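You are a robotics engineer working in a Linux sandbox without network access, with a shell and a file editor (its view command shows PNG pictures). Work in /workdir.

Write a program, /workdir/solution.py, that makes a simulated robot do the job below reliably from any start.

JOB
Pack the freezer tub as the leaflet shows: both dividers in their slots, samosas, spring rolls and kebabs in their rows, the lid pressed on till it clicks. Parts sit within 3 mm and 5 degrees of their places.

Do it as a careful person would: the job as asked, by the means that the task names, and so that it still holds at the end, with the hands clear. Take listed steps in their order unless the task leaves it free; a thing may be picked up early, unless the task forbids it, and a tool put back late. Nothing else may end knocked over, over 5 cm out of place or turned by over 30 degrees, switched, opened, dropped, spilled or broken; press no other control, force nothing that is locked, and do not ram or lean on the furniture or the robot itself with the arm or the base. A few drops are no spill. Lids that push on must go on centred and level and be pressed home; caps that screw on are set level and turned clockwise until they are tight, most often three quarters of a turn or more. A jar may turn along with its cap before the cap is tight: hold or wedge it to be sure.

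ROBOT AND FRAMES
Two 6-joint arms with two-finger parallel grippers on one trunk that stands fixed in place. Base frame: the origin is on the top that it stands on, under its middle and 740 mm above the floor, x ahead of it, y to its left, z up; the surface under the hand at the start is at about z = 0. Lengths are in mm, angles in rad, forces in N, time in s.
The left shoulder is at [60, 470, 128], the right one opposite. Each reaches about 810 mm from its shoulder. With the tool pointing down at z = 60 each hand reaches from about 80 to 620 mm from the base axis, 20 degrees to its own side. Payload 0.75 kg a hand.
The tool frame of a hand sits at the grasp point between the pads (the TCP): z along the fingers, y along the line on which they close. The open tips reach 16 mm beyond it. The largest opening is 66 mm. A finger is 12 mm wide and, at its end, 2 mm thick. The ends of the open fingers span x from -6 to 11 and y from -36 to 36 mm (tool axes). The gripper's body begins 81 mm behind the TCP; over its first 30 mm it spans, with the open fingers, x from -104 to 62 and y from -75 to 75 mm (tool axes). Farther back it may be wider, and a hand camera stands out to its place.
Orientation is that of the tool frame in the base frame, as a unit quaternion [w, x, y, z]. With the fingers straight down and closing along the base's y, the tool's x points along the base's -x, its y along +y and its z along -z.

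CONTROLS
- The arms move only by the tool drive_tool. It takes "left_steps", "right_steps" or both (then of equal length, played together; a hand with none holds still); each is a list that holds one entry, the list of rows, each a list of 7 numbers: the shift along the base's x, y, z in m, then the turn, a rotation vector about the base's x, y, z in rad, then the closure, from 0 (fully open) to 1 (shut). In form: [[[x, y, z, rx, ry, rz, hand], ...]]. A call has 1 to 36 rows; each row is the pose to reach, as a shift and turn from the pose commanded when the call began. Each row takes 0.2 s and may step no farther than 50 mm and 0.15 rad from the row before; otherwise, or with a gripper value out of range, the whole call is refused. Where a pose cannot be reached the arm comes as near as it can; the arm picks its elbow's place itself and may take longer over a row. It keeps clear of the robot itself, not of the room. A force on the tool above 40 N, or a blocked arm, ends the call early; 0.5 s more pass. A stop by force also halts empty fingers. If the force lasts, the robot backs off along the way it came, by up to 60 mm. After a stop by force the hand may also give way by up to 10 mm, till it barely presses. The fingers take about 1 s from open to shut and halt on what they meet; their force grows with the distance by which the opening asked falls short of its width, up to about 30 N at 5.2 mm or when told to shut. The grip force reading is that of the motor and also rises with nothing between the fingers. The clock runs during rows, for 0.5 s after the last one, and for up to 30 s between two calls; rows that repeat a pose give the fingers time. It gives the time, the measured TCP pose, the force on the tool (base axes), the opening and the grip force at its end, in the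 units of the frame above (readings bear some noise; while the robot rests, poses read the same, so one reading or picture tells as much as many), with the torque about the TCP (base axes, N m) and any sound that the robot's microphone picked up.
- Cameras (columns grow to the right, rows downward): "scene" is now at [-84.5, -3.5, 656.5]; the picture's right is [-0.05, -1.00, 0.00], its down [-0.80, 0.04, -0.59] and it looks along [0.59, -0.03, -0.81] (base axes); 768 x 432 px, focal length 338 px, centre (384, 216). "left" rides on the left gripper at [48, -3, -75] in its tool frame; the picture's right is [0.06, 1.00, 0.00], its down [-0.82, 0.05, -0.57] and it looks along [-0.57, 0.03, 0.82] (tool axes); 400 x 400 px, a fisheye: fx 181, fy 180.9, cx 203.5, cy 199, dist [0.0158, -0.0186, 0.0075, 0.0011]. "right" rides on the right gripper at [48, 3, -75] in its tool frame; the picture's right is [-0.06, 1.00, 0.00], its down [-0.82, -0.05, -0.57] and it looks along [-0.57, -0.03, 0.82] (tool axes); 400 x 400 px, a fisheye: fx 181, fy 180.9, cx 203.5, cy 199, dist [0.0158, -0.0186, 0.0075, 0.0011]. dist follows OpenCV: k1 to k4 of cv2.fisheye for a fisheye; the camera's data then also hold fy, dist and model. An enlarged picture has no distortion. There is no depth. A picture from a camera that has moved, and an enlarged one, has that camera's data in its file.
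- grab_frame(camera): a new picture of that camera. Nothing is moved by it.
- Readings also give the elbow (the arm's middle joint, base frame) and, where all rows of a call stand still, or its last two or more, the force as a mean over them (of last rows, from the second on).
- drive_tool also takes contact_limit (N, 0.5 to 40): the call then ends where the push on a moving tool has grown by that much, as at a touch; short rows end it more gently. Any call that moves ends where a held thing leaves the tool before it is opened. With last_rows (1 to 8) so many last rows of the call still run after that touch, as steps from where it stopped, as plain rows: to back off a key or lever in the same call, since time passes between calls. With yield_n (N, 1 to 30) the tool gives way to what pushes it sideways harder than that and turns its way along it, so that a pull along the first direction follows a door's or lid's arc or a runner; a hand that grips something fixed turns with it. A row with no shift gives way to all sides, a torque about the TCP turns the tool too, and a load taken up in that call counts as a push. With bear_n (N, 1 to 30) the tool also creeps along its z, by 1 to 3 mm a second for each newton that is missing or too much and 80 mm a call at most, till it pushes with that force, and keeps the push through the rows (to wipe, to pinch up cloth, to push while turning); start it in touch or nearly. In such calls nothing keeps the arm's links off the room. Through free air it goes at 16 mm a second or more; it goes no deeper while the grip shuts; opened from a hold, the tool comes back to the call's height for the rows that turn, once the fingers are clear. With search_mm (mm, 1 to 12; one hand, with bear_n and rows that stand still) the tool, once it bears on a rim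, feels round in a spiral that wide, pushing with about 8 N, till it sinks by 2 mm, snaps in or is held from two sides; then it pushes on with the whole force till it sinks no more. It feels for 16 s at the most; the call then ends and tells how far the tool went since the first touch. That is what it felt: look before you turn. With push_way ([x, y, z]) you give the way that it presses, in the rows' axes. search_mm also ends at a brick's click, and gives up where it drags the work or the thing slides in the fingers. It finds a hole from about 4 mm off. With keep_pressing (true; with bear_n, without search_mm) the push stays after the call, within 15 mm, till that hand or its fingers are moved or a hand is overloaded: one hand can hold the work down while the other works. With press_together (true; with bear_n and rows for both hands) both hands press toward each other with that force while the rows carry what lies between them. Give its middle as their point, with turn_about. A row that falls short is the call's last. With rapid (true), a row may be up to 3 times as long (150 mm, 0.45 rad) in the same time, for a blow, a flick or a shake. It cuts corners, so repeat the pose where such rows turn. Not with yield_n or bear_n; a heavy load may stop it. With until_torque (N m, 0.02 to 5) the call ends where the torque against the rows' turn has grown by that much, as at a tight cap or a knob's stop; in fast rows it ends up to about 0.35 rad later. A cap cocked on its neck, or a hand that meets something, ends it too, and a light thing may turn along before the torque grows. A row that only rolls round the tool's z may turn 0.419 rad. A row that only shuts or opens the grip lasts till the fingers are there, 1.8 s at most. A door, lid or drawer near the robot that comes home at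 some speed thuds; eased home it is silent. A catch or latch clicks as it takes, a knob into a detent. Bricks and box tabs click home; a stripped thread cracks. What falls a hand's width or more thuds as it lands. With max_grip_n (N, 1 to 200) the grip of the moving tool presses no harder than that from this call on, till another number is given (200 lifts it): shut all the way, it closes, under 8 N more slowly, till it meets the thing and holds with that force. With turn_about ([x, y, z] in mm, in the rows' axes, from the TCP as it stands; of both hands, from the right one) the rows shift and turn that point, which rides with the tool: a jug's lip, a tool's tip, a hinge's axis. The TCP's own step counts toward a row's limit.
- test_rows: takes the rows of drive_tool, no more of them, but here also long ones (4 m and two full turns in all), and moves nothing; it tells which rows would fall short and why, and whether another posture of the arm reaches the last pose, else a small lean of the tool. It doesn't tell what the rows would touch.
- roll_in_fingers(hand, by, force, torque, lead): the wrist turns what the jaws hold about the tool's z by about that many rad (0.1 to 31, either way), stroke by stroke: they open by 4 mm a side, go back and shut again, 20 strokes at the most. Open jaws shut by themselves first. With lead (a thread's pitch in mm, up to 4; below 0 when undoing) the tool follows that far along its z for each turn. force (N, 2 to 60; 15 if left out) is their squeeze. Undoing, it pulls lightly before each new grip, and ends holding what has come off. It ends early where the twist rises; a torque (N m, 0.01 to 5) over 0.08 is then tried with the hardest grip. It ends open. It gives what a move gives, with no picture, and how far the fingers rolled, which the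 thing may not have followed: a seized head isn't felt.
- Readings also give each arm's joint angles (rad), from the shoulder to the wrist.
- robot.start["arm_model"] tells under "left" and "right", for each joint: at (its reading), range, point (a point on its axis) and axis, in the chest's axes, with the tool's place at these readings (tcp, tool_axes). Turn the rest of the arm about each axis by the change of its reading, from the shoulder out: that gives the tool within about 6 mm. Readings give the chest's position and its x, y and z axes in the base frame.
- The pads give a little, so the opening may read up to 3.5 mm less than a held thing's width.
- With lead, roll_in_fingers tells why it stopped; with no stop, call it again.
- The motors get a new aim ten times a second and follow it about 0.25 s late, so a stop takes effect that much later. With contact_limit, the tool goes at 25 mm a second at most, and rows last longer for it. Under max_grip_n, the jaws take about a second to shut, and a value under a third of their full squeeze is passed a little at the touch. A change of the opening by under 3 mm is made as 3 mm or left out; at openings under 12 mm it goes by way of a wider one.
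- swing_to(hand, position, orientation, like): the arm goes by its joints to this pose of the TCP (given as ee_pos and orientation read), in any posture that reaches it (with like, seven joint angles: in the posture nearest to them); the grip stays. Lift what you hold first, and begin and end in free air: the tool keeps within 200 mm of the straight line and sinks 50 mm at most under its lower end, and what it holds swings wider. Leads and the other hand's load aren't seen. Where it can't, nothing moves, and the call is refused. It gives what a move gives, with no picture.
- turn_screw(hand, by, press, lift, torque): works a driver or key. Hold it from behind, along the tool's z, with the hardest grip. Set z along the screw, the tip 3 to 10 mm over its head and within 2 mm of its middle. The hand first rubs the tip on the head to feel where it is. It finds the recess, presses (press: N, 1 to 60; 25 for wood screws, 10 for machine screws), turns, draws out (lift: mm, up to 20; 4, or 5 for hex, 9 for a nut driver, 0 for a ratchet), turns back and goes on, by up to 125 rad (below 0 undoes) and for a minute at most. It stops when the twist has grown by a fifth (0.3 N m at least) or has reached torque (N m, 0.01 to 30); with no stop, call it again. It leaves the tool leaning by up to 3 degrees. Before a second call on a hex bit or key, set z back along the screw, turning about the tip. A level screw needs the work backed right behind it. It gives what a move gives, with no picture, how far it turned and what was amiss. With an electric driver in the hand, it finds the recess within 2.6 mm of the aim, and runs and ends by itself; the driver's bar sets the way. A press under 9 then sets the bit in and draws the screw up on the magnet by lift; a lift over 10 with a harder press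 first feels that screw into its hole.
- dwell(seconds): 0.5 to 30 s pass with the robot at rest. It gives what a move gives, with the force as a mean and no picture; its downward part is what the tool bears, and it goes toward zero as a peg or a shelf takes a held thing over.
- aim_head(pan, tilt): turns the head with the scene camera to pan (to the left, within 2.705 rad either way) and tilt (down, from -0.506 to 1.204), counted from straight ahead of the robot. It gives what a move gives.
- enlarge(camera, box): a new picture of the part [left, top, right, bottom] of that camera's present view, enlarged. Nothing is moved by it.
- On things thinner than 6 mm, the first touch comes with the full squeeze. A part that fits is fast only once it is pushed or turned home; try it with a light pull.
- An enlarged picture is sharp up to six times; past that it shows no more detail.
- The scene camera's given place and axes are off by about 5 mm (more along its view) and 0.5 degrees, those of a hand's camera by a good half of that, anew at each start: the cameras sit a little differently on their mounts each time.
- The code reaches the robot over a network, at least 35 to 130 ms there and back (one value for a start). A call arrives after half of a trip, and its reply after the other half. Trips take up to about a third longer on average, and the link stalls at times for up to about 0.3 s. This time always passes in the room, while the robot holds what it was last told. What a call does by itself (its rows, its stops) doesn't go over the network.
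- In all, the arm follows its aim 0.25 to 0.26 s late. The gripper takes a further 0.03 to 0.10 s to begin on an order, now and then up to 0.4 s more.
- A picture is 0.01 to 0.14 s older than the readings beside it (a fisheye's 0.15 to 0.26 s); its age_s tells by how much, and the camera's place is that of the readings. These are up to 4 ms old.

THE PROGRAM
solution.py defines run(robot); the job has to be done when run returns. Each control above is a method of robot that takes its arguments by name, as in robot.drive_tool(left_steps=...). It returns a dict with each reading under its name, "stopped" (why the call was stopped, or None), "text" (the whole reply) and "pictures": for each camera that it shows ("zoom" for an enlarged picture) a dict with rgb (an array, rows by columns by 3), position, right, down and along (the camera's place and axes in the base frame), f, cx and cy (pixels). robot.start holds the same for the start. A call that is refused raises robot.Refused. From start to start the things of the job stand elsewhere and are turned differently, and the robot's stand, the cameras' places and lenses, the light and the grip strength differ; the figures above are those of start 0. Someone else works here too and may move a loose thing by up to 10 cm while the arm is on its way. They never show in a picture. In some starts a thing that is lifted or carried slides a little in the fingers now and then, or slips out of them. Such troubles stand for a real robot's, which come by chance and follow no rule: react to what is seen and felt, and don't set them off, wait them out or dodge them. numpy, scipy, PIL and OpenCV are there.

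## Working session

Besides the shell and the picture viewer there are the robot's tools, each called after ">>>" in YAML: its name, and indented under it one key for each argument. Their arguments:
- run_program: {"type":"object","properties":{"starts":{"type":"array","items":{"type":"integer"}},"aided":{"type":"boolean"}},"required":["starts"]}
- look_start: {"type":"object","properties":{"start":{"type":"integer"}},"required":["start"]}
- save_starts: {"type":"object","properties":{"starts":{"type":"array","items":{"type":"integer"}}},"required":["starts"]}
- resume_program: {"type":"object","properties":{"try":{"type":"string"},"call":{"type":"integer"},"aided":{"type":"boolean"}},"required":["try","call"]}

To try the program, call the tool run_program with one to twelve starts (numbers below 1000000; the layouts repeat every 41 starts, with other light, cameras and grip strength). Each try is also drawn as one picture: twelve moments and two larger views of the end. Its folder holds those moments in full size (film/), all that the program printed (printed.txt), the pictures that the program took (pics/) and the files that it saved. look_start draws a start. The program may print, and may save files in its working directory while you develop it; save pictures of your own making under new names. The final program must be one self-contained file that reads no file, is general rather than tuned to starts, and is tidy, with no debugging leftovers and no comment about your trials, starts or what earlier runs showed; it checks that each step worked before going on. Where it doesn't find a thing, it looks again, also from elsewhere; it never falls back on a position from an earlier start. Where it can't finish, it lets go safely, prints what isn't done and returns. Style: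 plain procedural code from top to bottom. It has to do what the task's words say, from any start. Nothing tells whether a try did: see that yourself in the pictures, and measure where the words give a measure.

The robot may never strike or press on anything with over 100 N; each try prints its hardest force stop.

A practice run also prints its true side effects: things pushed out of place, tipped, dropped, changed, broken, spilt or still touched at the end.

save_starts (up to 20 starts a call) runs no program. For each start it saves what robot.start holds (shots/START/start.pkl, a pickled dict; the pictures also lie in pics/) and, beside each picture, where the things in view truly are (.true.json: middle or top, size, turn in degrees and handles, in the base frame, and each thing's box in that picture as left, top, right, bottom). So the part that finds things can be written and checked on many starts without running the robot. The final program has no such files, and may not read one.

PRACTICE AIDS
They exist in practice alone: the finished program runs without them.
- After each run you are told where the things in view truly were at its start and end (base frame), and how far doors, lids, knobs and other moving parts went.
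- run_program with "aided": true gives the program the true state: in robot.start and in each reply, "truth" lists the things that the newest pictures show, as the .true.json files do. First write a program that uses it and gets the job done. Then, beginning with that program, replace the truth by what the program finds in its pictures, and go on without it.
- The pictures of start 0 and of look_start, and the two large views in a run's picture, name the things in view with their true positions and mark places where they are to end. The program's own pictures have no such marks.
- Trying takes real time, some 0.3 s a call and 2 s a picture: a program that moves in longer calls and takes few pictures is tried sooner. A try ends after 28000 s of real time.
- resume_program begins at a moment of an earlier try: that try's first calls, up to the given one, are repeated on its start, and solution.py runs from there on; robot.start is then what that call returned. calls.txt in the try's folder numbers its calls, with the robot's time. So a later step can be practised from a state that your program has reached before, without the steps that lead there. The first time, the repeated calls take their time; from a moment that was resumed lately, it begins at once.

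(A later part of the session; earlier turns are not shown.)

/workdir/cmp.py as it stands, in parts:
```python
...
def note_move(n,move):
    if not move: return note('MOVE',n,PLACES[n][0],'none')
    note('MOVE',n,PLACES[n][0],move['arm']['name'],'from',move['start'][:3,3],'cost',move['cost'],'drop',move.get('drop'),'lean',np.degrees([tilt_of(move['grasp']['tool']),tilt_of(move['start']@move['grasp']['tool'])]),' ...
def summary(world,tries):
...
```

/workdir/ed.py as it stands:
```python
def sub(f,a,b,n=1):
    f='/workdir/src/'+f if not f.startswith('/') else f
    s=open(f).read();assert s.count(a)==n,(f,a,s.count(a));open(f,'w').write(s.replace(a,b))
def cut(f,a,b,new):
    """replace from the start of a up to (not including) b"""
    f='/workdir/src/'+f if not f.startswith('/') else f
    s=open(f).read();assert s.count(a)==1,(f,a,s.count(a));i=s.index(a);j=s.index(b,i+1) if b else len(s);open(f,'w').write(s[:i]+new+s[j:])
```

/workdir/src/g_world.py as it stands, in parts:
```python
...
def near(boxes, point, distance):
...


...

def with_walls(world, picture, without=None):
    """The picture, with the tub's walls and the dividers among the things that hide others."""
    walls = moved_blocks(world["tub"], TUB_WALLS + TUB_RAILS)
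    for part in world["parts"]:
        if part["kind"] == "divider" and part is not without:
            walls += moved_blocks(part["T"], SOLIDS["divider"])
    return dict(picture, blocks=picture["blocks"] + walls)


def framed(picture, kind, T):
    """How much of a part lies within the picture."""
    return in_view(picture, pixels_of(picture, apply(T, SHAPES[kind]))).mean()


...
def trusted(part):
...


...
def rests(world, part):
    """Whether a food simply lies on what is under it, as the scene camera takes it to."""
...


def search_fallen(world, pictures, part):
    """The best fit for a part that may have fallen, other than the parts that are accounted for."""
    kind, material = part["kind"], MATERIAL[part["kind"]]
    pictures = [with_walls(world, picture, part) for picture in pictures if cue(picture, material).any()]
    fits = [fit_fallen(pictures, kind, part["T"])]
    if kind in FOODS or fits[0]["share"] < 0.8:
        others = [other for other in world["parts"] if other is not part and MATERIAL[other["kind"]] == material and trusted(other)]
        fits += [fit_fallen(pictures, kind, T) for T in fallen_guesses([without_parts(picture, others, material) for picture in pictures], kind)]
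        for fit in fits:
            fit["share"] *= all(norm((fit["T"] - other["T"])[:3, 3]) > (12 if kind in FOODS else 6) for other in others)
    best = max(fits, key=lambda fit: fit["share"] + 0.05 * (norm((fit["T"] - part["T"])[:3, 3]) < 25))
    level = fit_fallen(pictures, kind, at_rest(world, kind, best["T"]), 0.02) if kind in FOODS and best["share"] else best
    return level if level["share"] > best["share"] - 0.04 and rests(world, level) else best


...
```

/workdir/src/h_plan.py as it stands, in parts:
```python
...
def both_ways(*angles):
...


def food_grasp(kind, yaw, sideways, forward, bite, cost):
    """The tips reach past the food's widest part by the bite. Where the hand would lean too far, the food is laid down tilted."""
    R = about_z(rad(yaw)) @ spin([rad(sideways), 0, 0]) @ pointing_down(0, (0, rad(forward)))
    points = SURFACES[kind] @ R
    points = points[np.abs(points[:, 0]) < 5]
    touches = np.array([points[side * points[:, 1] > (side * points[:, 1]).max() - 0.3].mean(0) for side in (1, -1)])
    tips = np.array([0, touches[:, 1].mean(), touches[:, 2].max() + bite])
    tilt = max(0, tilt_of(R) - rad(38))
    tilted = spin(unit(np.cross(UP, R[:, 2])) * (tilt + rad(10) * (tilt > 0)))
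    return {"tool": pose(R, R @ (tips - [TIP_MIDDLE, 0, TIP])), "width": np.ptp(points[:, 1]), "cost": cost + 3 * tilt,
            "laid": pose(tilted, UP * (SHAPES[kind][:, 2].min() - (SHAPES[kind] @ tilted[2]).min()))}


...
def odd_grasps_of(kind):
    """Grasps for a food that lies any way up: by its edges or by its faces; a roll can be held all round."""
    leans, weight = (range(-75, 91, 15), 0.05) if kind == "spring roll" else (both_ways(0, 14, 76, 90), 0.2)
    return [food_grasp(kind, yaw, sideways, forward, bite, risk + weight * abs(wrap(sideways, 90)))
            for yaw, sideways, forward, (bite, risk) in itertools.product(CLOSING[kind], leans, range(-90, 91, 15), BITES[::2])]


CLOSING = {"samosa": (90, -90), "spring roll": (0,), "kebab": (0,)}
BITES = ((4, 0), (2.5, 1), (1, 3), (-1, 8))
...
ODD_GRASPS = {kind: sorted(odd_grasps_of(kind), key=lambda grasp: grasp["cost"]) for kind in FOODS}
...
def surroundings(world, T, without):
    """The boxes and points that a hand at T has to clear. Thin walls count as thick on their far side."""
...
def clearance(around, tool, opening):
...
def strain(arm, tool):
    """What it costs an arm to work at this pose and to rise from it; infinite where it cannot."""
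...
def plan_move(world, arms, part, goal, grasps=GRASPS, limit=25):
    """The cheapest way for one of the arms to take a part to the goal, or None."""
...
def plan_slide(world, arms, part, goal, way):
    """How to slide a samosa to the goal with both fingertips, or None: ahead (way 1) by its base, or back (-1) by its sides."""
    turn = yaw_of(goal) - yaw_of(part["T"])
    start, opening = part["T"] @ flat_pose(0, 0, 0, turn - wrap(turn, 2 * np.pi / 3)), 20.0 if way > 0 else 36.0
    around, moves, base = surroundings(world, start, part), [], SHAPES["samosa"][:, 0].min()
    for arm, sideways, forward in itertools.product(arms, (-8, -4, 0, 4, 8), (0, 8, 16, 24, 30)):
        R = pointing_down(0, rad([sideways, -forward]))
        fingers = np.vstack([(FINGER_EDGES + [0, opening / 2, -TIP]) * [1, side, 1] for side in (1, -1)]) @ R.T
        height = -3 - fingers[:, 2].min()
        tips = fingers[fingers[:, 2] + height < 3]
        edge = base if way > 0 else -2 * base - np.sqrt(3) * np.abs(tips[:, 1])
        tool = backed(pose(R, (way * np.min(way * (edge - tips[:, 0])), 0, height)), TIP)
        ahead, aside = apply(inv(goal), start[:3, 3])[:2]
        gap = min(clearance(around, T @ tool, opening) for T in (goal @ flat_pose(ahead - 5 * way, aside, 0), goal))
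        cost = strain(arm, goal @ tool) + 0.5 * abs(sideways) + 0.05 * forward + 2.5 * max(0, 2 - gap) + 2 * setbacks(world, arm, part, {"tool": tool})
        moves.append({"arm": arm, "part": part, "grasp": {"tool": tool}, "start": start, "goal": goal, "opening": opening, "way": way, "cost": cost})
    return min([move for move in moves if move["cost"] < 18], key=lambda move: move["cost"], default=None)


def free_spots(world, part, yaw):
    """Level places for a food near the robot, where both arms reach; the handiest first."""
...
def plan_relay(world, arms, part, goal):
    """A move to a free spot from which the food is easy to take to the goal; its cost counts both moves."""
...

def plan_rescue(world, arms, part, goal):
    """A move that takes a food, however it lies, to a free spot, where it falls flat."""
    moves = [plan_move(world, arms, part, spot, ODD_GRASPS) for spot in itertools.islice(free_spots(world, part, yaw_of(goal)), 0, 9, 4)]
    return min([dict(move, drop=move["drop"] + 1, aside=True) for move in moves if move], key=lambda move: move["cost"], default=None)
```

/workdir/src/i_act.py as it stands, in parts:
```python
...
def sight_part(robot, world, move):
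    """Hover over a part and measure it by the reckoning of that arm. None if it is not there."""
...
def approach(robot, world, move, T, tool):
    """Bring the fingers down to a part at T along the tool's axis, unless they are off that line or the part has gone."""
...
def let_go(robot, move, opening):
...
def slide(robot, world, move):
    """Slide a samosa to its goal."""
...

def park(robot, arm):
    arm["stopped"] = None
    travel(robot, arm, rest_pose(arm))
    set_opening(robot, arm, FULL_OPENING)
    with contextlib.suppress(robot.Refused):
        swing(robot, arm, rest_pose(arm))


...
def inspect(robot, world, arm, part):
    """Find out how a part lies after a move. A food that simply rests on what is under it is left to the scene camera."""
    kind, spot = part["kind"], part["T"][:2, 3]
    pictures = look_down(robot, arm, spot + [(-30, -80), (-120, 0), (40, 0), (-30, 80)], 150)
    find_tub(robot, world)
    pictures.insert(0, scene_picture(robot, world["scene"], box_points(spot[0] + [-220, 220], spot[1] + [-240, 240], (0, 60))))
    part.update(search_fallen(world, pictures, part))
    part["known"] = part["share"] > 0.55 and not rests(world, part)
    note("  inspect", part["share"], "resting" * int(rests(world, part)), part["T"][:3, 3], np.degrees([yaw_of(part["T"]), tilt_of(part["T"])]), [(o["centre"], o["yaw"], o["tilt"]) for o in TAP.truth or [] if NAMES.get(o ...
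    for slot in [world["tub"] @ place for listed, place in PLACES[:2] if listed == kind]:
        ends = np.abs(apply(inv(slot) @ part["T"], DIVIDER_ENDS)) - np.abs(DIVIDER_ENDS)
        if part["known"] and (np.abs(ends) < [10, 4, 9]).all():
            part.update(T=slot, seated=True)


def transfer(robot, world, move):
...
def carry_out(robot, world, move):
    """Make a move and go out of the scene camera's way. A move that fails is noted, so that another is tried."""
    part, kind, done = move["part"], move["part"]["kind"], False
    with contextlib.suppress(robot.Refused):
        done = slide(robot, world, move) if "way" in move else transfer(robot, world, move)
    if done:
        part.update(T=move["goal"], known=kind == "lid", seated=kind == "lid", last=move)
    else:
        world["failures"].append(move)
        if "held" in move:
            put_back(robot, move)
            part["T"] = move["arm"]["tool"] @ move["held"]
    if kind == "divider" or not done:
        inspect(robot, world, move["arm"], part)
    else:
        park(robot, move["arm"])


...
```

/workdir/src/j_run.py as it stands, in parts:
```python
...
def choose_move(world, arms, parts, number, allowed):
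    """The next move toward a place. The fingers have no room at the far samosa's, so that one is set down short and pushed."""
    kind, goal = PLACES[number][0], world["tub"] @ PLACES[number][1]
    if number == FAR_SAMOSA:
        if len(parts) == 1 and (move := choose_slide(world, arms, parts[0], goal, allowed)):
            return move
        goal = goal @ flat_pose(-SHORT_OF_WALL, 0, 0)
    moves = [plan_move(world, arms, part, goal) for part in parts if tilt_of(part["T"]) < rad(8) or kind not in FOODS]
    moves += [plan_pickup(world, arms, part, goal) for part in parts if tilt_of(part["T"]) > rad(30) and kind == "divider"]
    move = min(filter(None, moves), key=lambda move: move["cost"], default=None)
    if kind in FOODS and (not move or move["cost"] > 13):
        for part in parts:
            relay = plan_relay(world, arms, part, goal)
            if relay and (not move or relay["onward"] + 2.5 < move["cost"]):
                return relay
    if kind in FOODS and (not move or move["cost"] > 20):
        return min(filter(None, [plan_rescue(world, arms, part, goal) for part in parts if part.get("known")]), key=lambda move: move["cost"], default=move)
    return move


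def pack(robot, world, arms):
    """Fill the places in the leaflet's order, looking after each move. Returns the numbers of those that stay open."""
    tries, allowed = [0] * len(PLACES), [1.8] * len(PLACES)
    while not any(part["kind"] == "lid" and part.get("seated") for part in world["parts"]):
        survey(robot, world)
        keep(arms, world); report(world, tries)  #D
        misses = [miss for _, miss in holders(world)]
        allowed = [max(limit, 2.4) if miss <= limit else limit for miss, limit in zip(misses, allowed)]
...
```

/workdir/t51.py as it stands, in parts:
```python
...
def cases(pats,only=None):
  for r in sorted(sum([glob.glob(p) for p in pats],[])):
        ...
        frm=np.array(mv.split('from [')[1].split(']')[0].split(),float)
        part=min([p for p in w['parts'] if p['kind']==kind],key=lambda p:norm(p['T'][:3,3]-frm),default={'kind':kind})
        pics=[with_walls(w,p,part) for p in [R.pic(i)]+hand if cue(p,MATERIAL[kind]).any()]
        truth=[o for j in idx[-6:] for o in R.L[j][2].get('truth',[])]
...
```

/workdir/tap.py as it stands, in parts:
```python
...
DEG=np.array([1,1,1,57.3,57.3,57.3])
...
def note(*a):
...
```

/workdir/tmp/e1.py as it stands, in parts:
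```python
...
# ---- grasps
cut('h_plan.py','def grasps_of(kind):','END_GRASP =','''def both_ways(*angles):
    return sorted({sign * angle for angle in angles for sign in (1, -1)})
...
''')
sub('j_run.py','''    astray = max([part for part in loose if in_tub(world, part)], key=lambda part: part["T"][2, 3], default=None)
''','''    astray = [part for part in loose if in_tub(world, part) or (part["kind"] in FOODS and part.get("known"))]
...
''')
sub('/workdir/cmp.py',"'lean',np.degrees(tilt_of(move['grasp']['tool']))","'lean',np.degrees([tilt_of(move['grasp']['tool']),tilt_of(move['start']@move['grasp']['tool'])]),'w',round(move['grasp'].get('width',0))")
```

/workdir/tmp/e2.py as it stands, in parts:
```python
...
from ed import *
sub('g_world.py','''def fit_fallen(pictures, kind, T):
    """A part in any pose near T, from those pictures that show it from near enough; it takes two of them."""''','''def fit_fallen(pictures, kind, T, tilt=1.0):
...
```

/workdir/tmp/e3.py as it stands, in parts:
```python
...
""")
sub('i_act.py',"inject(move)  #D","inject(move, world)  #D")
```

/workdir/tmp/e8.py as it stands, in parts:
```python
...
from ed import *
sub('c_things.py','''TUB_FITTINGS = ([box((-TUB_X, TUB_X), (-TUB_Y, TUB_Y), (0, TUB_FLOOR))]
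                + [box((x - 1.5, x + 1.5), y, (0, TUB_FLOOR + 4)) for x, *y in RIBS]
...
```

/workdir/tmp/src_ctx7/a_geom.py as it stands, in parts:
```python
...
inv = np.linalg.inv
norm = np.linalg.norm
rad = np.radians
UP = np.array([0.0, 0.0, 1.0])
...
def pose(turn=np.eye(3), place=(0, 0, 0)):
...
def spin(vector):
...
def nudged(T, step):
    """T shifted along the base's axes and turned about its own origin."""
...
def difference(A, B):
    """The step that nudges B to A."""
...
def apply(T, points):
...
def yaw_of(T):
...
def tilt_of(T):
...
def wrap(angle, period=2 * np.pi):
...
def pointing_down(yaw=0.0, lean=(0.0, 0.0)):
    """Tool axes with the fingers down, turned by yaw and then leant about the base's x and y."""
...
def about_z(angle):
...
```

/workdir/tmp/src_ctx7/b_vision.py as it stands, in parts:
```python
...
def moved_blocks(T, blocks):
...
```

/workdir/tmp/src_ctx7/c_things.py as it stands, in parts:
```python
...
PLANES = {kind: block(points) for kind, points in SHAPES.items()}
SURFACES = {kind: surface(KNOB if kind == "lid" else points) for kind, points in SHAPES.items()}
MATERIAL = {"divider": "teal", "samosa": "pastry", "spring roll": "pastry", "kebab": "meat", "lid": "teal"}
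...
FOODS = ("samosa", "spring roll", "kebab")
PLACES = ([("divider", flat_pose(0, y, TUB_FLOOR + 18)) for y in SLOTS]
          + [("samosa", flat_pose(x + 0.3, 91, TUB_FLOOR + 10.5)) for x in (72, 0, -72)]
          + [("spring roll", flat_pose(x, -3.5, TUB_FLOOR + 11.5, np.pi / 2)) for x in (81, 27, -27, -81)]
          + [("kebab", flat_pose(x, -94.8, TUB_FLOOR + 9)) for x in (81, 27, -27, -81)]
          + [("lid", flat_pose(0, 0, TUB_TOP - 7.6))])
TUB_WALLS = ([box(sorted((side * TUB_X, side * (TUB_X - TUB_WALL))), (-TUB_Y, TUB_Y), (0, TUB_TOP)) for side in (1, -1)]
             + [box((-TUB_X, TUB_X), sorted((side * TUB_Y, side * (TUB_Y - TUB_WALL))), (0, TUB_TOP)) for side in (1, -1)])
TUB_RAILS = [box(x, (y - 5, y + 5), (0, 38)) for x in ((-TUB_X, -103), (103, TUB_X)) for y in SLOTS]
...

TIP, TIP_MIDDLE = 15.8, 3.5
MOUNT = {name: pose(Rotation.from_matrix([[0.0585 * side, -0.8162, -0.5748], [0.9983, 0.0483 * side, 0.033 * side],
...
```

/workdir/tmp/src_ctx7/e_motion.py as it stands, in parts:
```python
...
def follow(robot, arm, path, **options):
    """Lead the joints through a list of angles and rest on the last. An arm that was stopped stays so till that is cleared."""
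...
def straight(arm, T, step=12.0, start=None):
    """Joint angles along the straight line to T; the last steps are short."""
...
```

View /workdir/tmp/a.png

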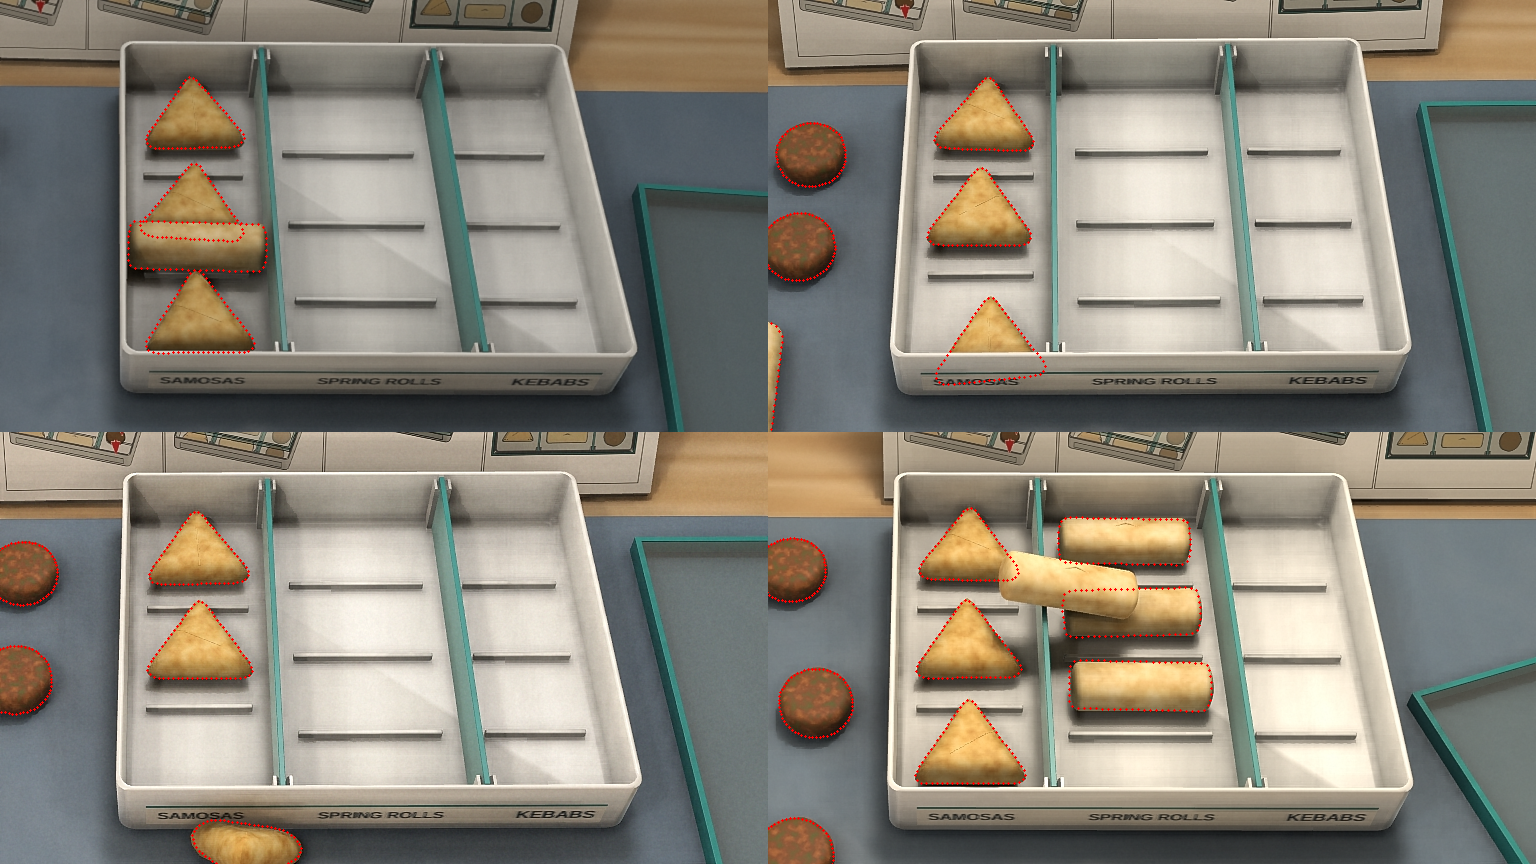

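```bash
cd /workdir && grep -h MOVE runs/027_*/notes.txt | grep -v start50 | grep -o 'cost [0-9.]*' | awk '{print int($2/2)*2}' | sort -n | uniq -c | tr '\n' ';'; echo; ./nt.sh 029 44 "" 140 | awk '$1>=661 && $1<=704' ; cat > tmp/e4.py <<'EOF'
import sys;sys.path.insert(0,'/workdir')
from ed import *
cut('g_world.py','def with_walls(','def framed(','''def with_walls(world, picture, without=None):
    """The picture, with the walls and the other parts among the things that hide. No edge shows on a food of the same colour."""
    walls = moved_blocks(world["tub"], TUB_WALLS + TUB_RAILS)
    nearer = pose(0.7 * np.eye(3), 0.3 * picture["eye"][:3, 3])
    for part in world["parts"]:
        if part["kind"] != "lid" and part is not without and (part["kind"] == "divider" or trusted(part)):
            alike = without and part["kind"] in FOODS and MATERIAL[part["kind"]] == MATERIAL[without["kind"]]
            walls += moved_blocks(nearer @ part["T"] if alike else part["T"], [PLANES[part["kind"]]])
    return dict(picture, blocks=picture["blocks"] + walls)


''')
sub('h_plan.py','def food_grasp(kind, yaw, sideways, forward, bite, cost):','def food_grasp(kind, yaw, sideways, forward, bite, cost, along=0):')
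sub('h_plan.py','    points = SURFACES[kind] @ R\n','    points = (SURFACES[kind] - [along, 0, 0]) @ R\n')
sub('h_plan.py','''pose(R, R @ (tips - [TIP_MIDDLE, 0, TIP])), "width": np.ptp(points[:, 1]), "cost": cost + 3 * tilt,''','''pose(R, R @ (tips - [TIP_MIDDLE, 0, TIP]) + [along, 0, 0]), "width": np.ptp(points[:, 1]), "cost": cost + 3 * tilt,''')
cut('h_plan.py','''    leans, weight = (range(-75''','''CLOSING =''','''    leans, weight, shifts = (range(-75, 91, 15), 0.05, (0, -16, 16)) if kind == "spring roll" else (both_ways(0, 14, 76, 90), 0.2, (0,))
    return [food_grasp(kind, yaw, sideways, forward, bite, risk + weight * abs(wrap(sideways, 90)) + 0.2 * abs(along), along)
            for yaw, sideways, forward, (bite, risk), along in itertools.product(CLOSING[kind], leans, range(-90, 91, 15), BITES[::2], shifts)]


''')
cut('h_plan.py','def plan_rescue(',None,'''def cheapest(moves):
    return min(filter(None, moves), key=lambda move: move["cost"], default=None)


def plan_rescue(world, arms, part, goal):
    """A move that takes a food, however it lies, to a free spot, where it falls flat."""
    move = cheapest(plan_move(world, arms, part, spot, ODD_GRASPS) for spot in itertools.islice(free_spots(world, part, yaw_of(goal)), 0, 9, 4))
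    return move and dict(move, cost=move["cost"] + 6, drop=move["drop"] + 1, aside=True)


def room(around, points):
    """How freely a thing lies: the sum of its distances from what is near."""
    boxes, cloud = around
    to_boxes = (boxes[..., :3] @ points.T + boxes[..., 3:]).max(1).min(1)
    return (to_boxes.clip(None, 10) + 2 * to_boxes.clip(None, 0)).sum() + 0.5 * min(10, cKDTree(cloud).query(points)[0].min())


def plan_rake(world, arms, part):
    """How to sweep a food out of a tight spot with the shut fingertips, or None. They lean, to get down beside a wall."""
    middle, points = part["T"][:3, 3], apply(part["T"], SURFACES[part["kind"]])
    around, moves = surroundings(world, part["T"], part), []
    tried = [failed["sweep"] for failed in world["failures"] if "sweep" in failed and norm(failed["start"][:3, 3] - middle) < 12]
    for yaw in yaw_of(world["tub"]) + np.arange(16) * np.pi / 8:
        side, way, _ = about_z(yaw).T
        worth = room(around, points + 12 * way) - room(around, points) - sum(8 * max(0, sweep @ way) for sweep in tried)
        strip = (points - middle)[np.abs((points - middle) @ side) < 7]
        for arm, flip, lean, depth in itertools.product(arms, (0, np.pi), rad([0, 12, 24]), (12, 8, 5, 3)):
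            height = strip[:, 2].max() - depth
            above = strip[strip[:, 2] > height]
            tip = middle + UP * height + way * ((above @ way - (above[:, 2] - height) * np.tan(lean + FINGER_SLOPE)).min() - 2)
            R = spin(-lean * side) @ pointing_down(yaw + flip)
            tool = pose(R, tip - R @ [TIP_MIDDLE, 0, TIP])
            cost = 20 - 0.5 * worth - 0.25 * depth + strain(arm, tool)
            if cost < 30:
                gap = min(clearance(around, nudged(tool, np.r_[distance * way, 0, 0, 0]), 0) for distance in (0, 8, 16))
                moves.append({"arm": arm, "part": part, "grasp": {"tool": inv(part["T"]) @ tool}, "start": part["T"], "opening": 0,
                              "sweep": way, "cost": cost + 1.5 * max(0, 1 - gap) + 10 * max(0, -1 - gap)})
    return cheapest(move for move in moves if move["cost"] < 30)
''')
sub('h_plan.py','''    return min([move for move in moves if move["cost"] < 18], key=lambda move: move["cost"], default=None)''','''    return cheapest(move for move in moves if move["cost"] < 18)''')
sub('c_things.py','TIP, TIP_MIDDLE = 15.8, 3.5','TIP, TIP_MIDDLE, FINGER_SLOPE = 15.8, 3.5, np.arctan(0.44)')
sub('i_act.py','''def park(robot, arm):''','''def rake(robot, world, move):
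    """Sweep a food a little way, sinking as it gives. That finishes nothing: it has to be looked at afterwards."""
    arm, T = move["arm"], sight_part(robot, world, move)
    if T is not None:
        tool = T @ move["grasp"]["tool"]
        if approach(robot, world, move, T, tool):
            follow(robot, arm, straight(arm, nudged(tool, np.r_[16 * move["sweep"] - 3 * UP, 0, 0, 0]), 2.5))
            note("  raked", difference(arm["tool"], tool) * DEG, arm["force"])  #D
        let_go(robot, move, 0)
    return False


def park(robot, arm):''')
sub('i_act.py','''        done = slide(robot, world, move) if "way" in move else transfer(robot, world, move)''','''        done = (slide if "way" in move else rake if "sweep" in move else transfer)(robot, world, move)''')
cut('j_run.py','''    move = min(filter(None, moves)''','def pack(','''    move = cheapest(moves)
    if kind in FOODS and (not move or move["cost"] > 13):
        relays = filter(None, (plan_relay(world, arms, part, goal) for part in parts))
        move = next((relay for relay in relays if not move or relay["onward"] + 2.5 < move["cost"]), move)
    if kind in FOODS and (not move or move["cost"] > 18):
        move = cheapest([move] + [plan_rescue(world, arms, part, goal) for part in parts] + [plan_rake(world, arms, part) for part in parts])
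    return move


''')
sub('i_act.py','''part["share"] > 0.55 and not rests(world, part)''','''part["share"] > 0.55 and not (rests(world, part) and tilt_of(part["T"]) < rad(35))''')
sub('/workdir/cmp.py',"*(['push'","*(['RAKE',move['sweep']] if 'sweep' in move else []),*(['push'")
EOF
python tmp/e4.py && cat > t59.py <<'EOF'
# offline: inspect and plan for chosen inspections  run:start:call ...
from t51 import *
for a in sys.argv[1:]:
  run,st,c=a.split(':')
  for r,i,R,arms,w,part,pics,truth in cases(['runs/%s_start%s'%(run,st)],{(int(st),int(c))}):
    if 'T' not in part: part['T']=np.eye(4);w['parts'].append(part)
    pics=[dict(p,blocks=[b for b in p['blocks'][:3]] if p['range']<500 else []) for p in pics]
    kind=part['kind'];t=time.time();part.update(search_fallen(w,pics,part));part['known']=True;t1=time.time()
    o=min([o for o in truth if o['name']==kind],key=lambda o:norm(o['centre']-part['T'][:3,3]))
    print(a,kind[:6],'%.2f'%part['share'],part['T'][:3,3].round(),'tilt %.0f'%np.degrees(tilt_of(part['T'])),'rests'*int(rests(w,part)),'true',o['centre'],o['tilt'],'%.0fs'%(t1-t))
    w['failures']=[];goal=w['tub']@[p for k,p in PLACES if k==kind][0]
    for name,m in (('rescue',plan_rescue(w,arms,part,goal)),('rake',plan_rake(w,arms,part))):
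        if m: tool=m['start']@m['grasp']['tool'];print('    ',name,'%.1f'%m['cost'],m['arm']['name'],'w %.0f'%m['grasp'].get('width',0),'lean %.0f'%np.degrees(tilt_of(tool)),'tip',(apply(tool,[TIP_MIDDLE,0,TIP])-part['T'][:3,3]).round(),m.get('sweep',''),'gap %.1f'%clearance(surroundings(w,part['T'],part),tool,m['opening']),'%.0fs'%(time.time()-t1),flush=True)
EOF
time python t59.py 029:44:680 029:45:417 029:49:385 029:50:1007 028:45:437 028:47:442 028:42:239 028:44:264
```

```text
    140 0;     43 2;     50 4;     13 6;      2 8;     12 10;      5 12;      4 14;      1 16;
 661 = 3 true [2.3 2 0.5 -3] 0 scene [3.7 1.4 0 -3.2] 0.57
 661 = 4 true [-4.1 1.3 0.5 2] 0 scene [-2.9 0.3 0 0] 1
 661 MOVE 5 spring roll right from [380.8 -51.6 27.2] cost 22.5 drop 2 lean [0 0] w 27 aside
 664 seen 0.47 [-2.4 2.1 1.8 -1.5 10.3 -2.2]
 680 inspect 0.7 resting [378.7 -50.8 30.4] [-90.9 19.7] [[377 -52 32] -92 97]
 683 MOVE 5 spring roll right from [380.5 -51.3 26.8] cost 26.59 drop 2 lean [14 4.9] w 27 aside
 686 seen 0.44 [-1.6 2.3 6.1 -13.8 -11.4 0.5]
 702 inspect 0.71 resting [378.7 -50.7 30.7] [88.7 7.5] [[377 -52 32] -92 97]
029:44:680 spring 0.71 [379. -51.  30.] tilt 18 rests true [377.0, -52.0, 32.0] 97 11s
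     rescue 20.2 right w 27 lean 15 tip [-0.  0. -1.]  gap -1.2 2s
     rake 14.9 right w 0 lean 0 tip [-15.  -0.   4.] [1. 0. 0.] gap 3.4 2sTraceback (most recent call last):
  File "/workdir/t59.py", line 5, in <module>
    for r,i,R,arms,w,part,pics,truth in cases(['runs/%s_start%s'%(run,st)],{(int(st),int(c))}):
                                        ~~~~~^^^^^^^^^^^^^^^^^^^^^^^^^^^^^^^^^^^^^^^^^^^^^^^^^
  File "/workdir/t51.py", line 15, in cases
    frm=np.array(mv.split('from [')[1].split(']')[0].split(),float)
                 ~~~~~~~~~~~~~~~~~~^^^
IndexError: list index out of range

real	0m15.572s
user	0m15.242s
sys	0m0.199s
```

```bash
cd /workdir && python - <<'EOF'
from ed import *
sub('/workdir/t51.py',"        frm=np.array(mv.split('from [')[1].split(']')[0].split(),float)\n","        frm=np.array((mv.split('from [')[1] if 'from' in mv else [t for j,t in R.notes if j==i and t.startswith('inspect')][0].split('[')[1]).split(']')[0].split(),float)\n")
sub('/workdir/t51.py',"default={'kind':kind})","default={'kind':kind})\n        if 'from' not in mv and norm(part.get('T',np.eye(4))[:3,3]-frm)>15: part={'kind':kind}")
EOF
time python t59.py 029:45:417 029:49:385 029:50:1007 028:45:437 028:47:442 028:42:239 028:44:264
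```

```text
029:45:417 samosa 1.00 [314.  30.  30.] tilt 5  true [306.0, 19.0, 27.0] 2 8s
     rake 5.2 left w 0 lean 24 tip [-10. -23.   8.] [0.38 0.92 0.  ] gap -0.4 2s
029:49:385 samosa 0.98 [273. -34.  32.] tilt 51 rests true [272.0, -32.0, 26.0] 52 5s
     rescue 10.9 right w 52 lean 24 tip [ 1. -6. -4.]  gap 3.0 2s
     rake 16.0 right w 0 lean 0 tip [  0. -15.  12.] [-0.  1.  0.] gap 9.1 2s
029:50:1007 spring 0.86 [423. -77.  63.] tilt 55  true [421.0, -72.0, 60.0] 17 10s
     rescue 7.3 right w 27 lean 41 tip [ 3.  1. -4.]  gap 3.1 1s
     rake 15.1 right w 0 lean 12 tip [17. 40.  9.] [-0.38 -0.92  0.  ] gap 19.0 1s
028:45:437 spring 0.96 [508. -53.  31.] tilt 84  true [502.0, -58.0, 30.0] 90 11s
     rake 14.2 right w 0 lean 24 tip [10.  0. 11.] [-1. -0.  0.] gap 0.1 1s
028:47:442 spring 0.94 [403.  59.  44.] tilt 31  true [398.0, 57.0, 42.0] 43 9s
     rescue 13.9 left w 25 lean 37 tip [-15.  -4.   1.]  gap 1.5 2s
     rake 10.2 left w 0 lean 0 tip [ 8. -8.  7.] [-0.71  0.7   0.  ] gap 0.8 2s
028:42:239 samosa 1.00 [507. 137.  30.] tilt 65  true [492.0, 140.0, 26.0] 68 11s
     rescue 20.0 left w 21 lean 30 tip [1. 1. 2.]  gap -0.8 1s
     rake 1.9 left w 0 lean 0 tip [-0. -5. 18.] [0. 1. 0.] gap 4.1 1s
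028:44:264 samosa 0.98 [415.  80.  31.] tilt 66  true [416.0, 85.0, 26.0] 65 10s
     rescue 15.8 left w 50 lean 39 tip [ 4.  5. -4.]  gap 1.8 2s
     rake 16.9 left w 0 lean 0 tip [-12. -12.  18.] [0.71 0.7  0.  ] gap 19.2 2s
real	1m18.001s
user	1m16.759s
sys	0m0.332s
```

```bash
cd /workdir && python - <<'EOF'
from ed import *
sub('h_plan.py','worth = room(around, points + 12 * way) - room(around, points) - sum(','worth = 10 * np.tanh((room(around, points + 12 * way) - room(around, points)) / 12) - sum(')
sub('g_world.py','''fit["share"] + 0.05 * (norm((fit["T"] - part["T"])[:3, 3]) < 25))''','''fit["share"] - 0.05 * tilt_of(fit["T"]) - 0.05 * (norm((fit["T"] - part["T"])[:3, 3]) > 25))''')
EOF
./cfg.sh "drop={'samosa':(2,4,6),'spring roll':(2,4,6),'kebab':(2,4)},stop=12,over=1,seed=2"
```

```text
(no output)
```

>>> run_program:
  starts: [44,45,49,50,46,48]
  aided: true

```text
start 44: the program ran to its end; ended at 1666 s after 947 calls; force stops 0; side effects: batch samosa1 broken; picture: runs/030_start44/film.png
truly, at the start (base frame, mm): freezer tub middle [405.0, -145.0, 33.0], turned -90.0 degrees; teal divider middle [245.0, -108.0, 38.0], turned -90.0 degrees; teal divider middle [205.0, -108.0, 38.0], turned -90.0 degrees; samosa middle [224.0, 210.0, 23.0], turned 124.0 degrees; samosa middle [359.0, 211.0, 23.0], turned -4.0 degrees; samosa middle [453.0, 176.0, 23.0], turned -86.0 degrees; spring roll middle [486.0, 302.0, 24.0], turned 110.0 degrees; spring roll middle [365.0, 305.0, 24.0], turned 166.0 degrees; spring roll middle [295.0, 280.0, 24.0], turned -88.0 degrees; spring roll middle [133.0, 273.0, 12.0], turned -118.0 degrees; kebab middle [465.0, 87.0, 21.0], turned -90.0 degrees; kebab middle [385.0, 87.0, 21.0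], turned -20.0 degrees; kebab middle [135.0, 152.0, 9.0], turned -115.0 degrees; kebab middle [137.0, 45.0, 9.0], turned 170.0 degrees; clear lid middle [305.0, -446.0, 27.0], turned 85.0 degrees; yellow napkin middle [386.0, -694.0, 18.0], its own corners [[355.0, -717.0, 1.0], [272.0, -658.0, 13.0], [461.0, -722.0, 18.0], [483.0, -760.0, 1.0]], 20% lying open
truly, at the end (base frame, mm): freezer tub middle [407.0, -141.0, 33.0], turned -90.0 degrees; teal divider middle [407.0, -92.0, 34.0], turned 180.0 degrees; teal divider middle [407.0, -197.0, 34.0], turned 180.0 degrees; samosa middle [332.0, -41.0, 27.0], turned 27.0 degrees; samosa middle [427.0, -51.0, 24.0], turned -14.0 degrees; samosa middle [488.0, -51.0, 27.0], turned -90.0 degrees; spring roll middle [395.0, -49.0, 29.0], turned 98.0 degrees; spring roll middle [365.0, 305.0, 24.0], turned 166.0 degrees; spring roll middle [295.0, 280.0, 24.0], turned -88.0 degrees; spring roll middle [133.0, 273.0, 12.0], turned -118.0 degrees; kebab middle [465.0, 87.0, 21.0], turned -90.0 degrees; kebab middle [385.0, 87.0, 21.0], turned -20.0 degrees; kebab middle [135.0, 152.0, 9.0], turned -115.0 degrees; kebab middle [137.0, 45.0, 9.0], turned 170.0 degrees; clear lid middle [305.0, -446.0, 27.0], turned 86.0 degrees; yellow napkin middle [386.0, -694.0, 18.0], its own corners [[355.0, -717.0, 1.0], [272.0, -658.0, 13.0], [461.0, -722.0, 18.0], [483.0, -760.0, 1.0]], 20% lying open
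tries 112711000000000 worst (328.1, 12) (16.0, 3)
Not done: samosa, spring roll, spring roll, spring roll, spring roll, kebab, kebab, kebab, kebab, lid
calls 948 pics 321 cpu 271

start 45: the program ran to its end; ended at 3402 s after 1722 calls; force stops 0; side effects: none; picture: runs/030_start45/film.png
truly, at the start (base frame, mm): freezer tub middle [402.0, -58.0, 33.0], turned -90.0 degrees; teal divider middle [245.0, -58.0, 38.0], turned -90.0 degrees; teal divider middle [205.0, -58.0, 38.0], turned -90.0 degrees; samosa middle [126.0, 314.0, 11.0], turned -37.0 degrees; samosa middle [353.0, 223.0, 23.0], turned -102.0 degrees; samosa middle [453.0, 226.0, 23.0], turned -86.0 degrees; spring roll middle [396.0, 335.0, 24.0], turned 143.0 degrees; spring roll middle [538.0, 255.0, 19.0], turned 55.0 degrees; spring roll middle [272.0, 359.0, 24.0], turned -91.0 degrees; spring roll middle [288.0, 154.0, 24.0], turned 180.0 degrees; kebab middle [454.0, 136.0, 21.0], turned 93.0 degrees; kebab middle [385.0, 137.0, 21.0], turned -20.0 degrees; kebab middle [155.0, 209.0, 9.0], turned -139.0 degrees; kebab middle [199.0, 101.0, 21.0], turned -63.0 degrees; clear lid middle [350.0, -350.0, 27.0], turned 0.0 degrees; yellow napkin middle [386.0, -644.0, 18.0], its own corners [[355.0, -667.0, 1.0], [272.0, -608.0, 13.0], [461.0, -672.0, 18.0], [483.0, -710.0, 1.0]], 20% lying open
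truly, at the end (base frame, mm): freezer tub middle [386.0, -77.0, 33.0], turned -88.0 degrees; teal divider middle [389.0, -132.0, 34.0], turned -178.0 degrees; teal divider middle [383.0, -28.0, 34.0], turned -178.0 degrees; samosa middle [308.0, 4.0, 27.0], turned 153.0 degrees; samosa middle [391.0, 15.0, 27.0], turned -87.0 degrees; samosa middle [462.0, 17.0, 27.0], turned -88.0 degrees; spring roll middle [413.0, -78.0, 28.0], turned 92.0 degrees; spring roll middle [306.0, -84.0, 28.0], turned -88.0 degrees; spring roll middle [359.0, -81.0, 28.0], turned -88.0 degrees; spring roll middle [468.0, -77.0, 28.0], turned 92.0 degrees; kebab middle [454.0, 136.0, 21.0], turned 93.0 degrees; kebab middle [301.0, -191.0, 25.0], turned -81.0 degrees; kebab middle [155.0, 209.0, 9.0], turned -139.0 degrees; kebab middle [471.0, -166.0, 25.0], turned -75.0 degrees; clear lid middle [350.0, -350.0, 27.0], turned 0.0 degrees; yellow napkin middle [386.0, -644.0, 18.0], its own corners [[355.0, -667.0, 1.0], [272.0, -608.0, 13.0], [461.0, -672.0, 18.0], [483.0, -710.0, 1.0]], 20% lying open
tries 2142f8113110000 worst (275.4, 13) (88.0, 13)
Not done: kebab, kebab, kebab, lid
calls 1723 pics 545 cpu 838

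start 49: the program ran to its end; ended at 1479 s after 757 calls; force stops 0; side effects: none; picture: runs/030_start49/film.png
truly, at the start (base frame, mm): freezer tub middle [401.0, -109.0, 33.0], turned -91.0 degrees; teal divider middle [244.0, -107.0, 38.0], turned -91.0 degrees; teal divider middle [204.0, -106.0, 38.0], turned -91.0 degrees; samosa middle [233.0, 200.0, 23.0], turned -120.0 degrees; samosa middle [383.0, 185.0, 23.0], turned 98.0 degrees; samosa middle [565.0, 222.0, 10.0], turned -136.0 degrees; spring roll middle [516.0, 298.0, 24.0], turned 31.0 degrees; spring roll middle [395.0, 276.0, 24.0], turned -25.0 degrees; spring roll middle [176.0, 305.0, 22.0], turned -153.0 degrees; spring roll middle [113.0, 57.0, 12.0], turned -135.0 degrees; kebab middle [466.0, 86.0, 21.0], turned -91.0 degrees; kebab middle [386.0, 87.0, 21.0], turned -21.0 degrees; kebab middle [195.0, 92.0, 21.0], turned -8.0 degrees; kebab middle [155.0, 208.0, 9.0], turned 65.0 degrees; clear lid middle [346.0, -400.0, 27.0], turned -1.0 degrees; yellow napkin middle [386.0, -694.0, 18.0], its own corners [[355.0, -717.0, 1.0], [272.0, -658.0, 13.0], [461.0, -722.0, 18.0], [483.0, -760.0, 1.0]], 20% lying open
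truly, at the end (base frame, mm): freezer tub middle [400.0, -109.0, 33.0], turned -91.0 degrees; teal divider middle [399.0, -165.0, 34.0], turned 179.0 degrees; teal divider middle [401.0, -60.0, 34.0], turned 179.0 degrees; samosa middle [469.0, -27.0, 27.0], turned 149.0 degrees; samosa middle [467.0, -210.0, 26.0], turned -36.0 degrees; samosa middle [565.0, 222.0, 10.0], turned -136.0 degrees; spring roll middle [516.0, 298.0, 24.0], turned 31.0 degrees; spring roll middle [395.0, 276.0, 24.0], turned -25.0 degrees; spring roll middle [175.0, 305.0, 22.0], turned -152.0 degrees; spring roll middle [113.0, 57.0, 12.0], turned -135.0 degrees; kebab middle [466.0, 86.0, 21.0], turned -91.0 degrees; kebab middle [386.0, 87.0, 21.0], turned -21.0 degrees; kebab middle [195.0, 92.0, 21.0], turned -8.0 degrees; kebab middle [155.0, 208.0, 9.0], turned 65.0 degrees; clear lid middle [346.0, -400.0, 27.0], turned -1.0 degrees; yellow napkin middle [386.0, -694.0, 18.0], its own corners [[355.0, -717.0, 1.0], [272.0, -658.0, 13.0], [461.0, -722.0, 18.0], [483.0, -760.0, 1.0]], 20% lying open
tries 113100000000000 worst (399.3, 5) (90.0, 13)
Not done: samosa, samosa, spring roll, spring roll, spring roll, spring roll, kebab, kebab, kebab, kebab, lid
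calls 758 pics 263 cpu 305

start 50: the program ran to its end; ended at 2927 s after 1538 calls; force stops 0; side effects: none; picture: runs/030_start50/film.png
truly, at the start (base frame, mm): freezer tub middle [402.0, -108.0, 33.0], turned -90.0 degrees; teal divider middle [245.0, -108.0, 38.0], turned -90.0 degrees; teal divider middle [205.0, -108.0, 38.0], turned -90.0 degrees; samosa middle [147.0, 339.0, 11.0], turned 10.0 degrees; samosa middle [369.0, 168.0, 23.0], turned -122.0 degrees; samosa middle [504.0, 174.0, 23.0], turned 28.0 degrees; spring roll middle [455.0, 264.0, 24.0], turned -6.0 degrees; spring roll middle [365.0, 280.0, 24.0], turned -94.0 degrees; spring roll middle [295.0, 280.0, 24.0], turned -88.0 degrees; spring roll middle [231.0, 154.0, 24.0], turned -18.0 degrees; kebab middle [465.0, 87.0, 21.0], turned -90.0 degrees; kebab middle [365.0, 69.0, 21.0], turned 128.0 degrees; kebab middle [270.0, 75.0, 21.0], turned -156.0 degrees; kebab middle [150.0, 115.0, 9.0], turned 65.0 degrees; clear lid middle [308.0, -435.0, 27.0], turned 109.0 degrees; yellow napkin middle [386.0, -694.0, 18.0], its own corners [[355.0, -717.0, 1.0], [272.0, -658.0, 13.0], [461.0, -722.0, 18.0], [483.0, -760.0, 1.0]], 20% lying open
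truly, at the end (base frame, mm): freezer tub middle [405.0, -107.0, 33.0], turned -91.0 degrees; teal divider middle [405.0, -163.0, 34.0], turned 179.0 degrees; teal divider middle [406.0, -59.0, 34.0], turned 179.0 degrees; samosa middle [332.0, -8.0, 26.0], turned -150.0 degrees; samosa middle [414.0, -17.0, 27.0], turned -91.0 degrees; samosa middle [473.0, -11.0, 27.0], turned 28.0 degrees; spring roll middle [379.0, -111.0, 28.0], turned -91.0 degrees; spring roll middle [324.0, -110.0, 28.0], turned -91.0 degrees; spring roll middle [433.0, -111.0, 28.0], turned 89.0 degrees; spring roll middle [484.0, -113.0, 28.0], turned -91.0 degrees; kebab middle [323.0, -201.0, 25.0], turned -136.0 degrees; kebab middle [431.0, -203.0, 25.0], turned 144.0 degrees; kebab middle [484.0, -203.0, 25.0], turned 143.0 degrees; kebab middle [378.0, -201.0, 25.0], turned -55.0 degrees; clear lid middle [308.0, -435.0, 27.0], turned 109.0 degrees; yellow napkin middle [386.0, -694.0, 18.0], its own corners [[355.0, -717.0, 1.0], [272.0, -658.0, 13.0], [461.0, -722.0, 18.0], [483.0, -760.0, 1.0]], 20% lying open
tries 1174812d315120 worst (342.0, 13) (20.0, 13)
The tub is packed and closed.
calls 1539 pics 471 cpu 487

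start 46: the program ran to its end; ended at 2131 s after 1199 calls; force stops 0; side effects: none; picture: runs/030_start46/film.png
truly, at the start (base frame, mm): freezer tub middle [402.0, -58.0, 33.0], turned -90.0 degrees; teal divider middle [245.0, -58.0, 38.0], turned -90.0 degrees; teal divider middle [205.0, -58.0, 38.0], turned -90.0 degrees; samosa middle [139.0, 337.0, 11.0], turned -31.0 degrees; samosa middle [538.0, 282.0, 13.0], turned 46.0 degrees; samosa middle [381.0, 238.0, 23.0], turned -61.0 degrees; spring roll middle [435.0, 330.0, 24.0], turned -87.0 degrees; spring roll middle [365.0, 330.0, 24.0], turned -94.0 degrees; spring roll middle [119.0, 160.0, 12.0], turned -155.0 degrees; spring roll middle [231.0, 370.0, 24.0], turned 81.0 degrees; kebab middle [465.0, 137.0, 21.0], turned -90.0 degrees; kebab middle [345.0, 153.0, 21.0], turned -11.0 degrees; kebab middle [233.0, 270.0, 21.0], turned 172.0 degrees; kebab middle [145.0, 22.0, 9.0], turned -31.0 degrees; clear lid middle [325.0, -396.0, 27.0], turned 10.0 degrees; yellow napkin middle [386.0, -644.0, 18.0], its own corners [[355.0, -667.0, 1.0], [272.0, -608.0, 13.0], [461.0, -672.0, 18.0], [483.0, -710.0, 1.0]], 20% lying open
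truly, at the end (base frame, mm): freezer tub middle [403.0, -57.0, 33.0], turned -90.0 degrees; teal divider middle [404.0, -7.0, 34.0], turned 180.0 degrees; teal divider middle [403.0, -113.0, 34.0], turned 180.0 degrees; samosa middle [400.0, 26.0, 27.0], turned 151.0 degrees; samosa middle [329.0, 28.0, 26.0], turned -31.0 degrees; samosa middle [483.0, 33.0, 27.0], turned -91.0 degrees; spring roll middle [322.0, -61.0, 28.0], turned -91.0 degrees; spring roll middle [429.0, -61.0, 28.0], turned -91.0 degrees; spring roll middle [483.0, -61.0, 28.0], turned 89.0 degrees; spring roll middle [376.0, -59.0, 28.0], turned -89.0 degrees; kebab middle [376.0, -151.0, 25.0], turned -150.0 degrees; kebab middle [429.0, -151.0, 25.0], turned 153.0 degrees; kebab middle [322.0, -151.0, 25.0], turned -115.0 degrees; kebab middle [483.0, -151.0, 25.0], turned -31.0 degrees; clear lid middle [325.0, -396.0, 27.0], turned 10.0 degrees; yellow napkin middle [386.0, -644.0, 18.0], its own corners [[355.0, -667.0, 1.0], [272.0, -608.0, 13.0], [461.0, -672.0, 18.0], [483.0, -710.0, 1.0]], 20% lying open
tries 11291171216220 worst (347.9, 13) (80.0, 13)
The tub is packed and closed.
calls 1200 pics 353 cpu 268

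start 48: the program ran to its end; ended at 1533 s after 762 calls; force stops 0; side effects: none; picture: runs/030_start48/film.png
truly, at the start (base frame, mm): freezer tub middle [402.0, -58.0, 33.0], turned -90.0 degrees; teal divider middle [245.0, -58.0, 38.0], turned -90.0 degrees; teal divider middle [205.0, -58.0, 38.0], turned -90.0 degrees; samosa middle [293.0, 340.0, 23.0], turned -99.0 degrees; samosa middle [353.0, 223.0, 23.0], turned -102.0 degrees; samosa middle [453.0, 226.0, 23.0], turned -86.0 degrees; spring roll middle [450.0, 344.0, 24.0], turned -37.0 degrees; spring roll middle [541.0, 318.0, 19.0], turned -55.0 degrees; spring roll middle [130.0, 139.0, 12.0], turned -36.0 degrees; spring roll middle [204.0, 377.0, 24.0], turned -47.0 degrees; kebab middle [482.0, 135.0, 21.0], turned 4.0 degrees; kebab middle [409.0, 129.0, 21.0], turned -143.0 degrees; kebab middle [232.0, 163.0, 21.0], turned -113.0 degrees; kebab middle [120.0, 58.0, 9.0], turned -86.0 degrees; clear lid middle [316.0, -403.0, 27.0], turned -169.0 degrees; yellow napkin middle [386.0, -644.0, 18.0], its own corners [[355.0, -667.0, 1.0], [272.0, -608.0, 13.0], [461.0, -672.0, 18.0], [483.0, -710.0, 1.0]], 20% lying open
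truly, at the end (base frame, mm): freezer tub middle [399.0, -58.0, 33.0], turned -90.0 degrees; teal divider middle [400.0, -114.0, 34.0], turned -180.0 degrees; teal divider middle [400.0, -9.0, 34.0], turned -180.0 degrees; samosa middle [395.0, 26.0, 27.0], turned 151.0 degrees; samosa middle [295.0, -73.0, 65.0], turned -90.0 degrees; samosa middle [469.0, 39.0, 27.0], turned 28.0 degrees; spring roll middle [450.0, 344.0, 24.0], turned -37.0 degrees; spring roll middle [542.0, 318.0, 18.0], turned -57.0 degrees; spring roll middle [130.0, 139.0, 12.0], turned -36.0 degrees; spring roll middle [204.0, 377.0, 24.0], turned -47.0 degrees; kebab middle [482.0, 135.0, 21.0], turned 4.0 degrees; kebab middle [409.0, 129.0, 21.0], turned -143.0 degrees; kebab middle [232.0, 163.0, 21.0], turned -113.0 degrees; kebab middle [120.0, 58.0, 9.0], turned -86.0 degrees; clear lid middle [316.0, -403.0, 27.0], turned -169.0 degrees; yellow napkin middle [386.0, -644.0, 18.0], its own corners [[355.0, -667.0, 1.0], [272.0, -608.0, 13.0], [461.0, -672.0, 18.0], [483.0, -710.0, 1.0]], 20% lying open
tries 113110000000000 worst (384.5, 5) (79.0, 13)
Not done: samosa, spring roll, spring roll, spring roll, spring roll, kebab, kebab, kebab, kebab, lid
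calls 763 pics 257 cpu 378
```

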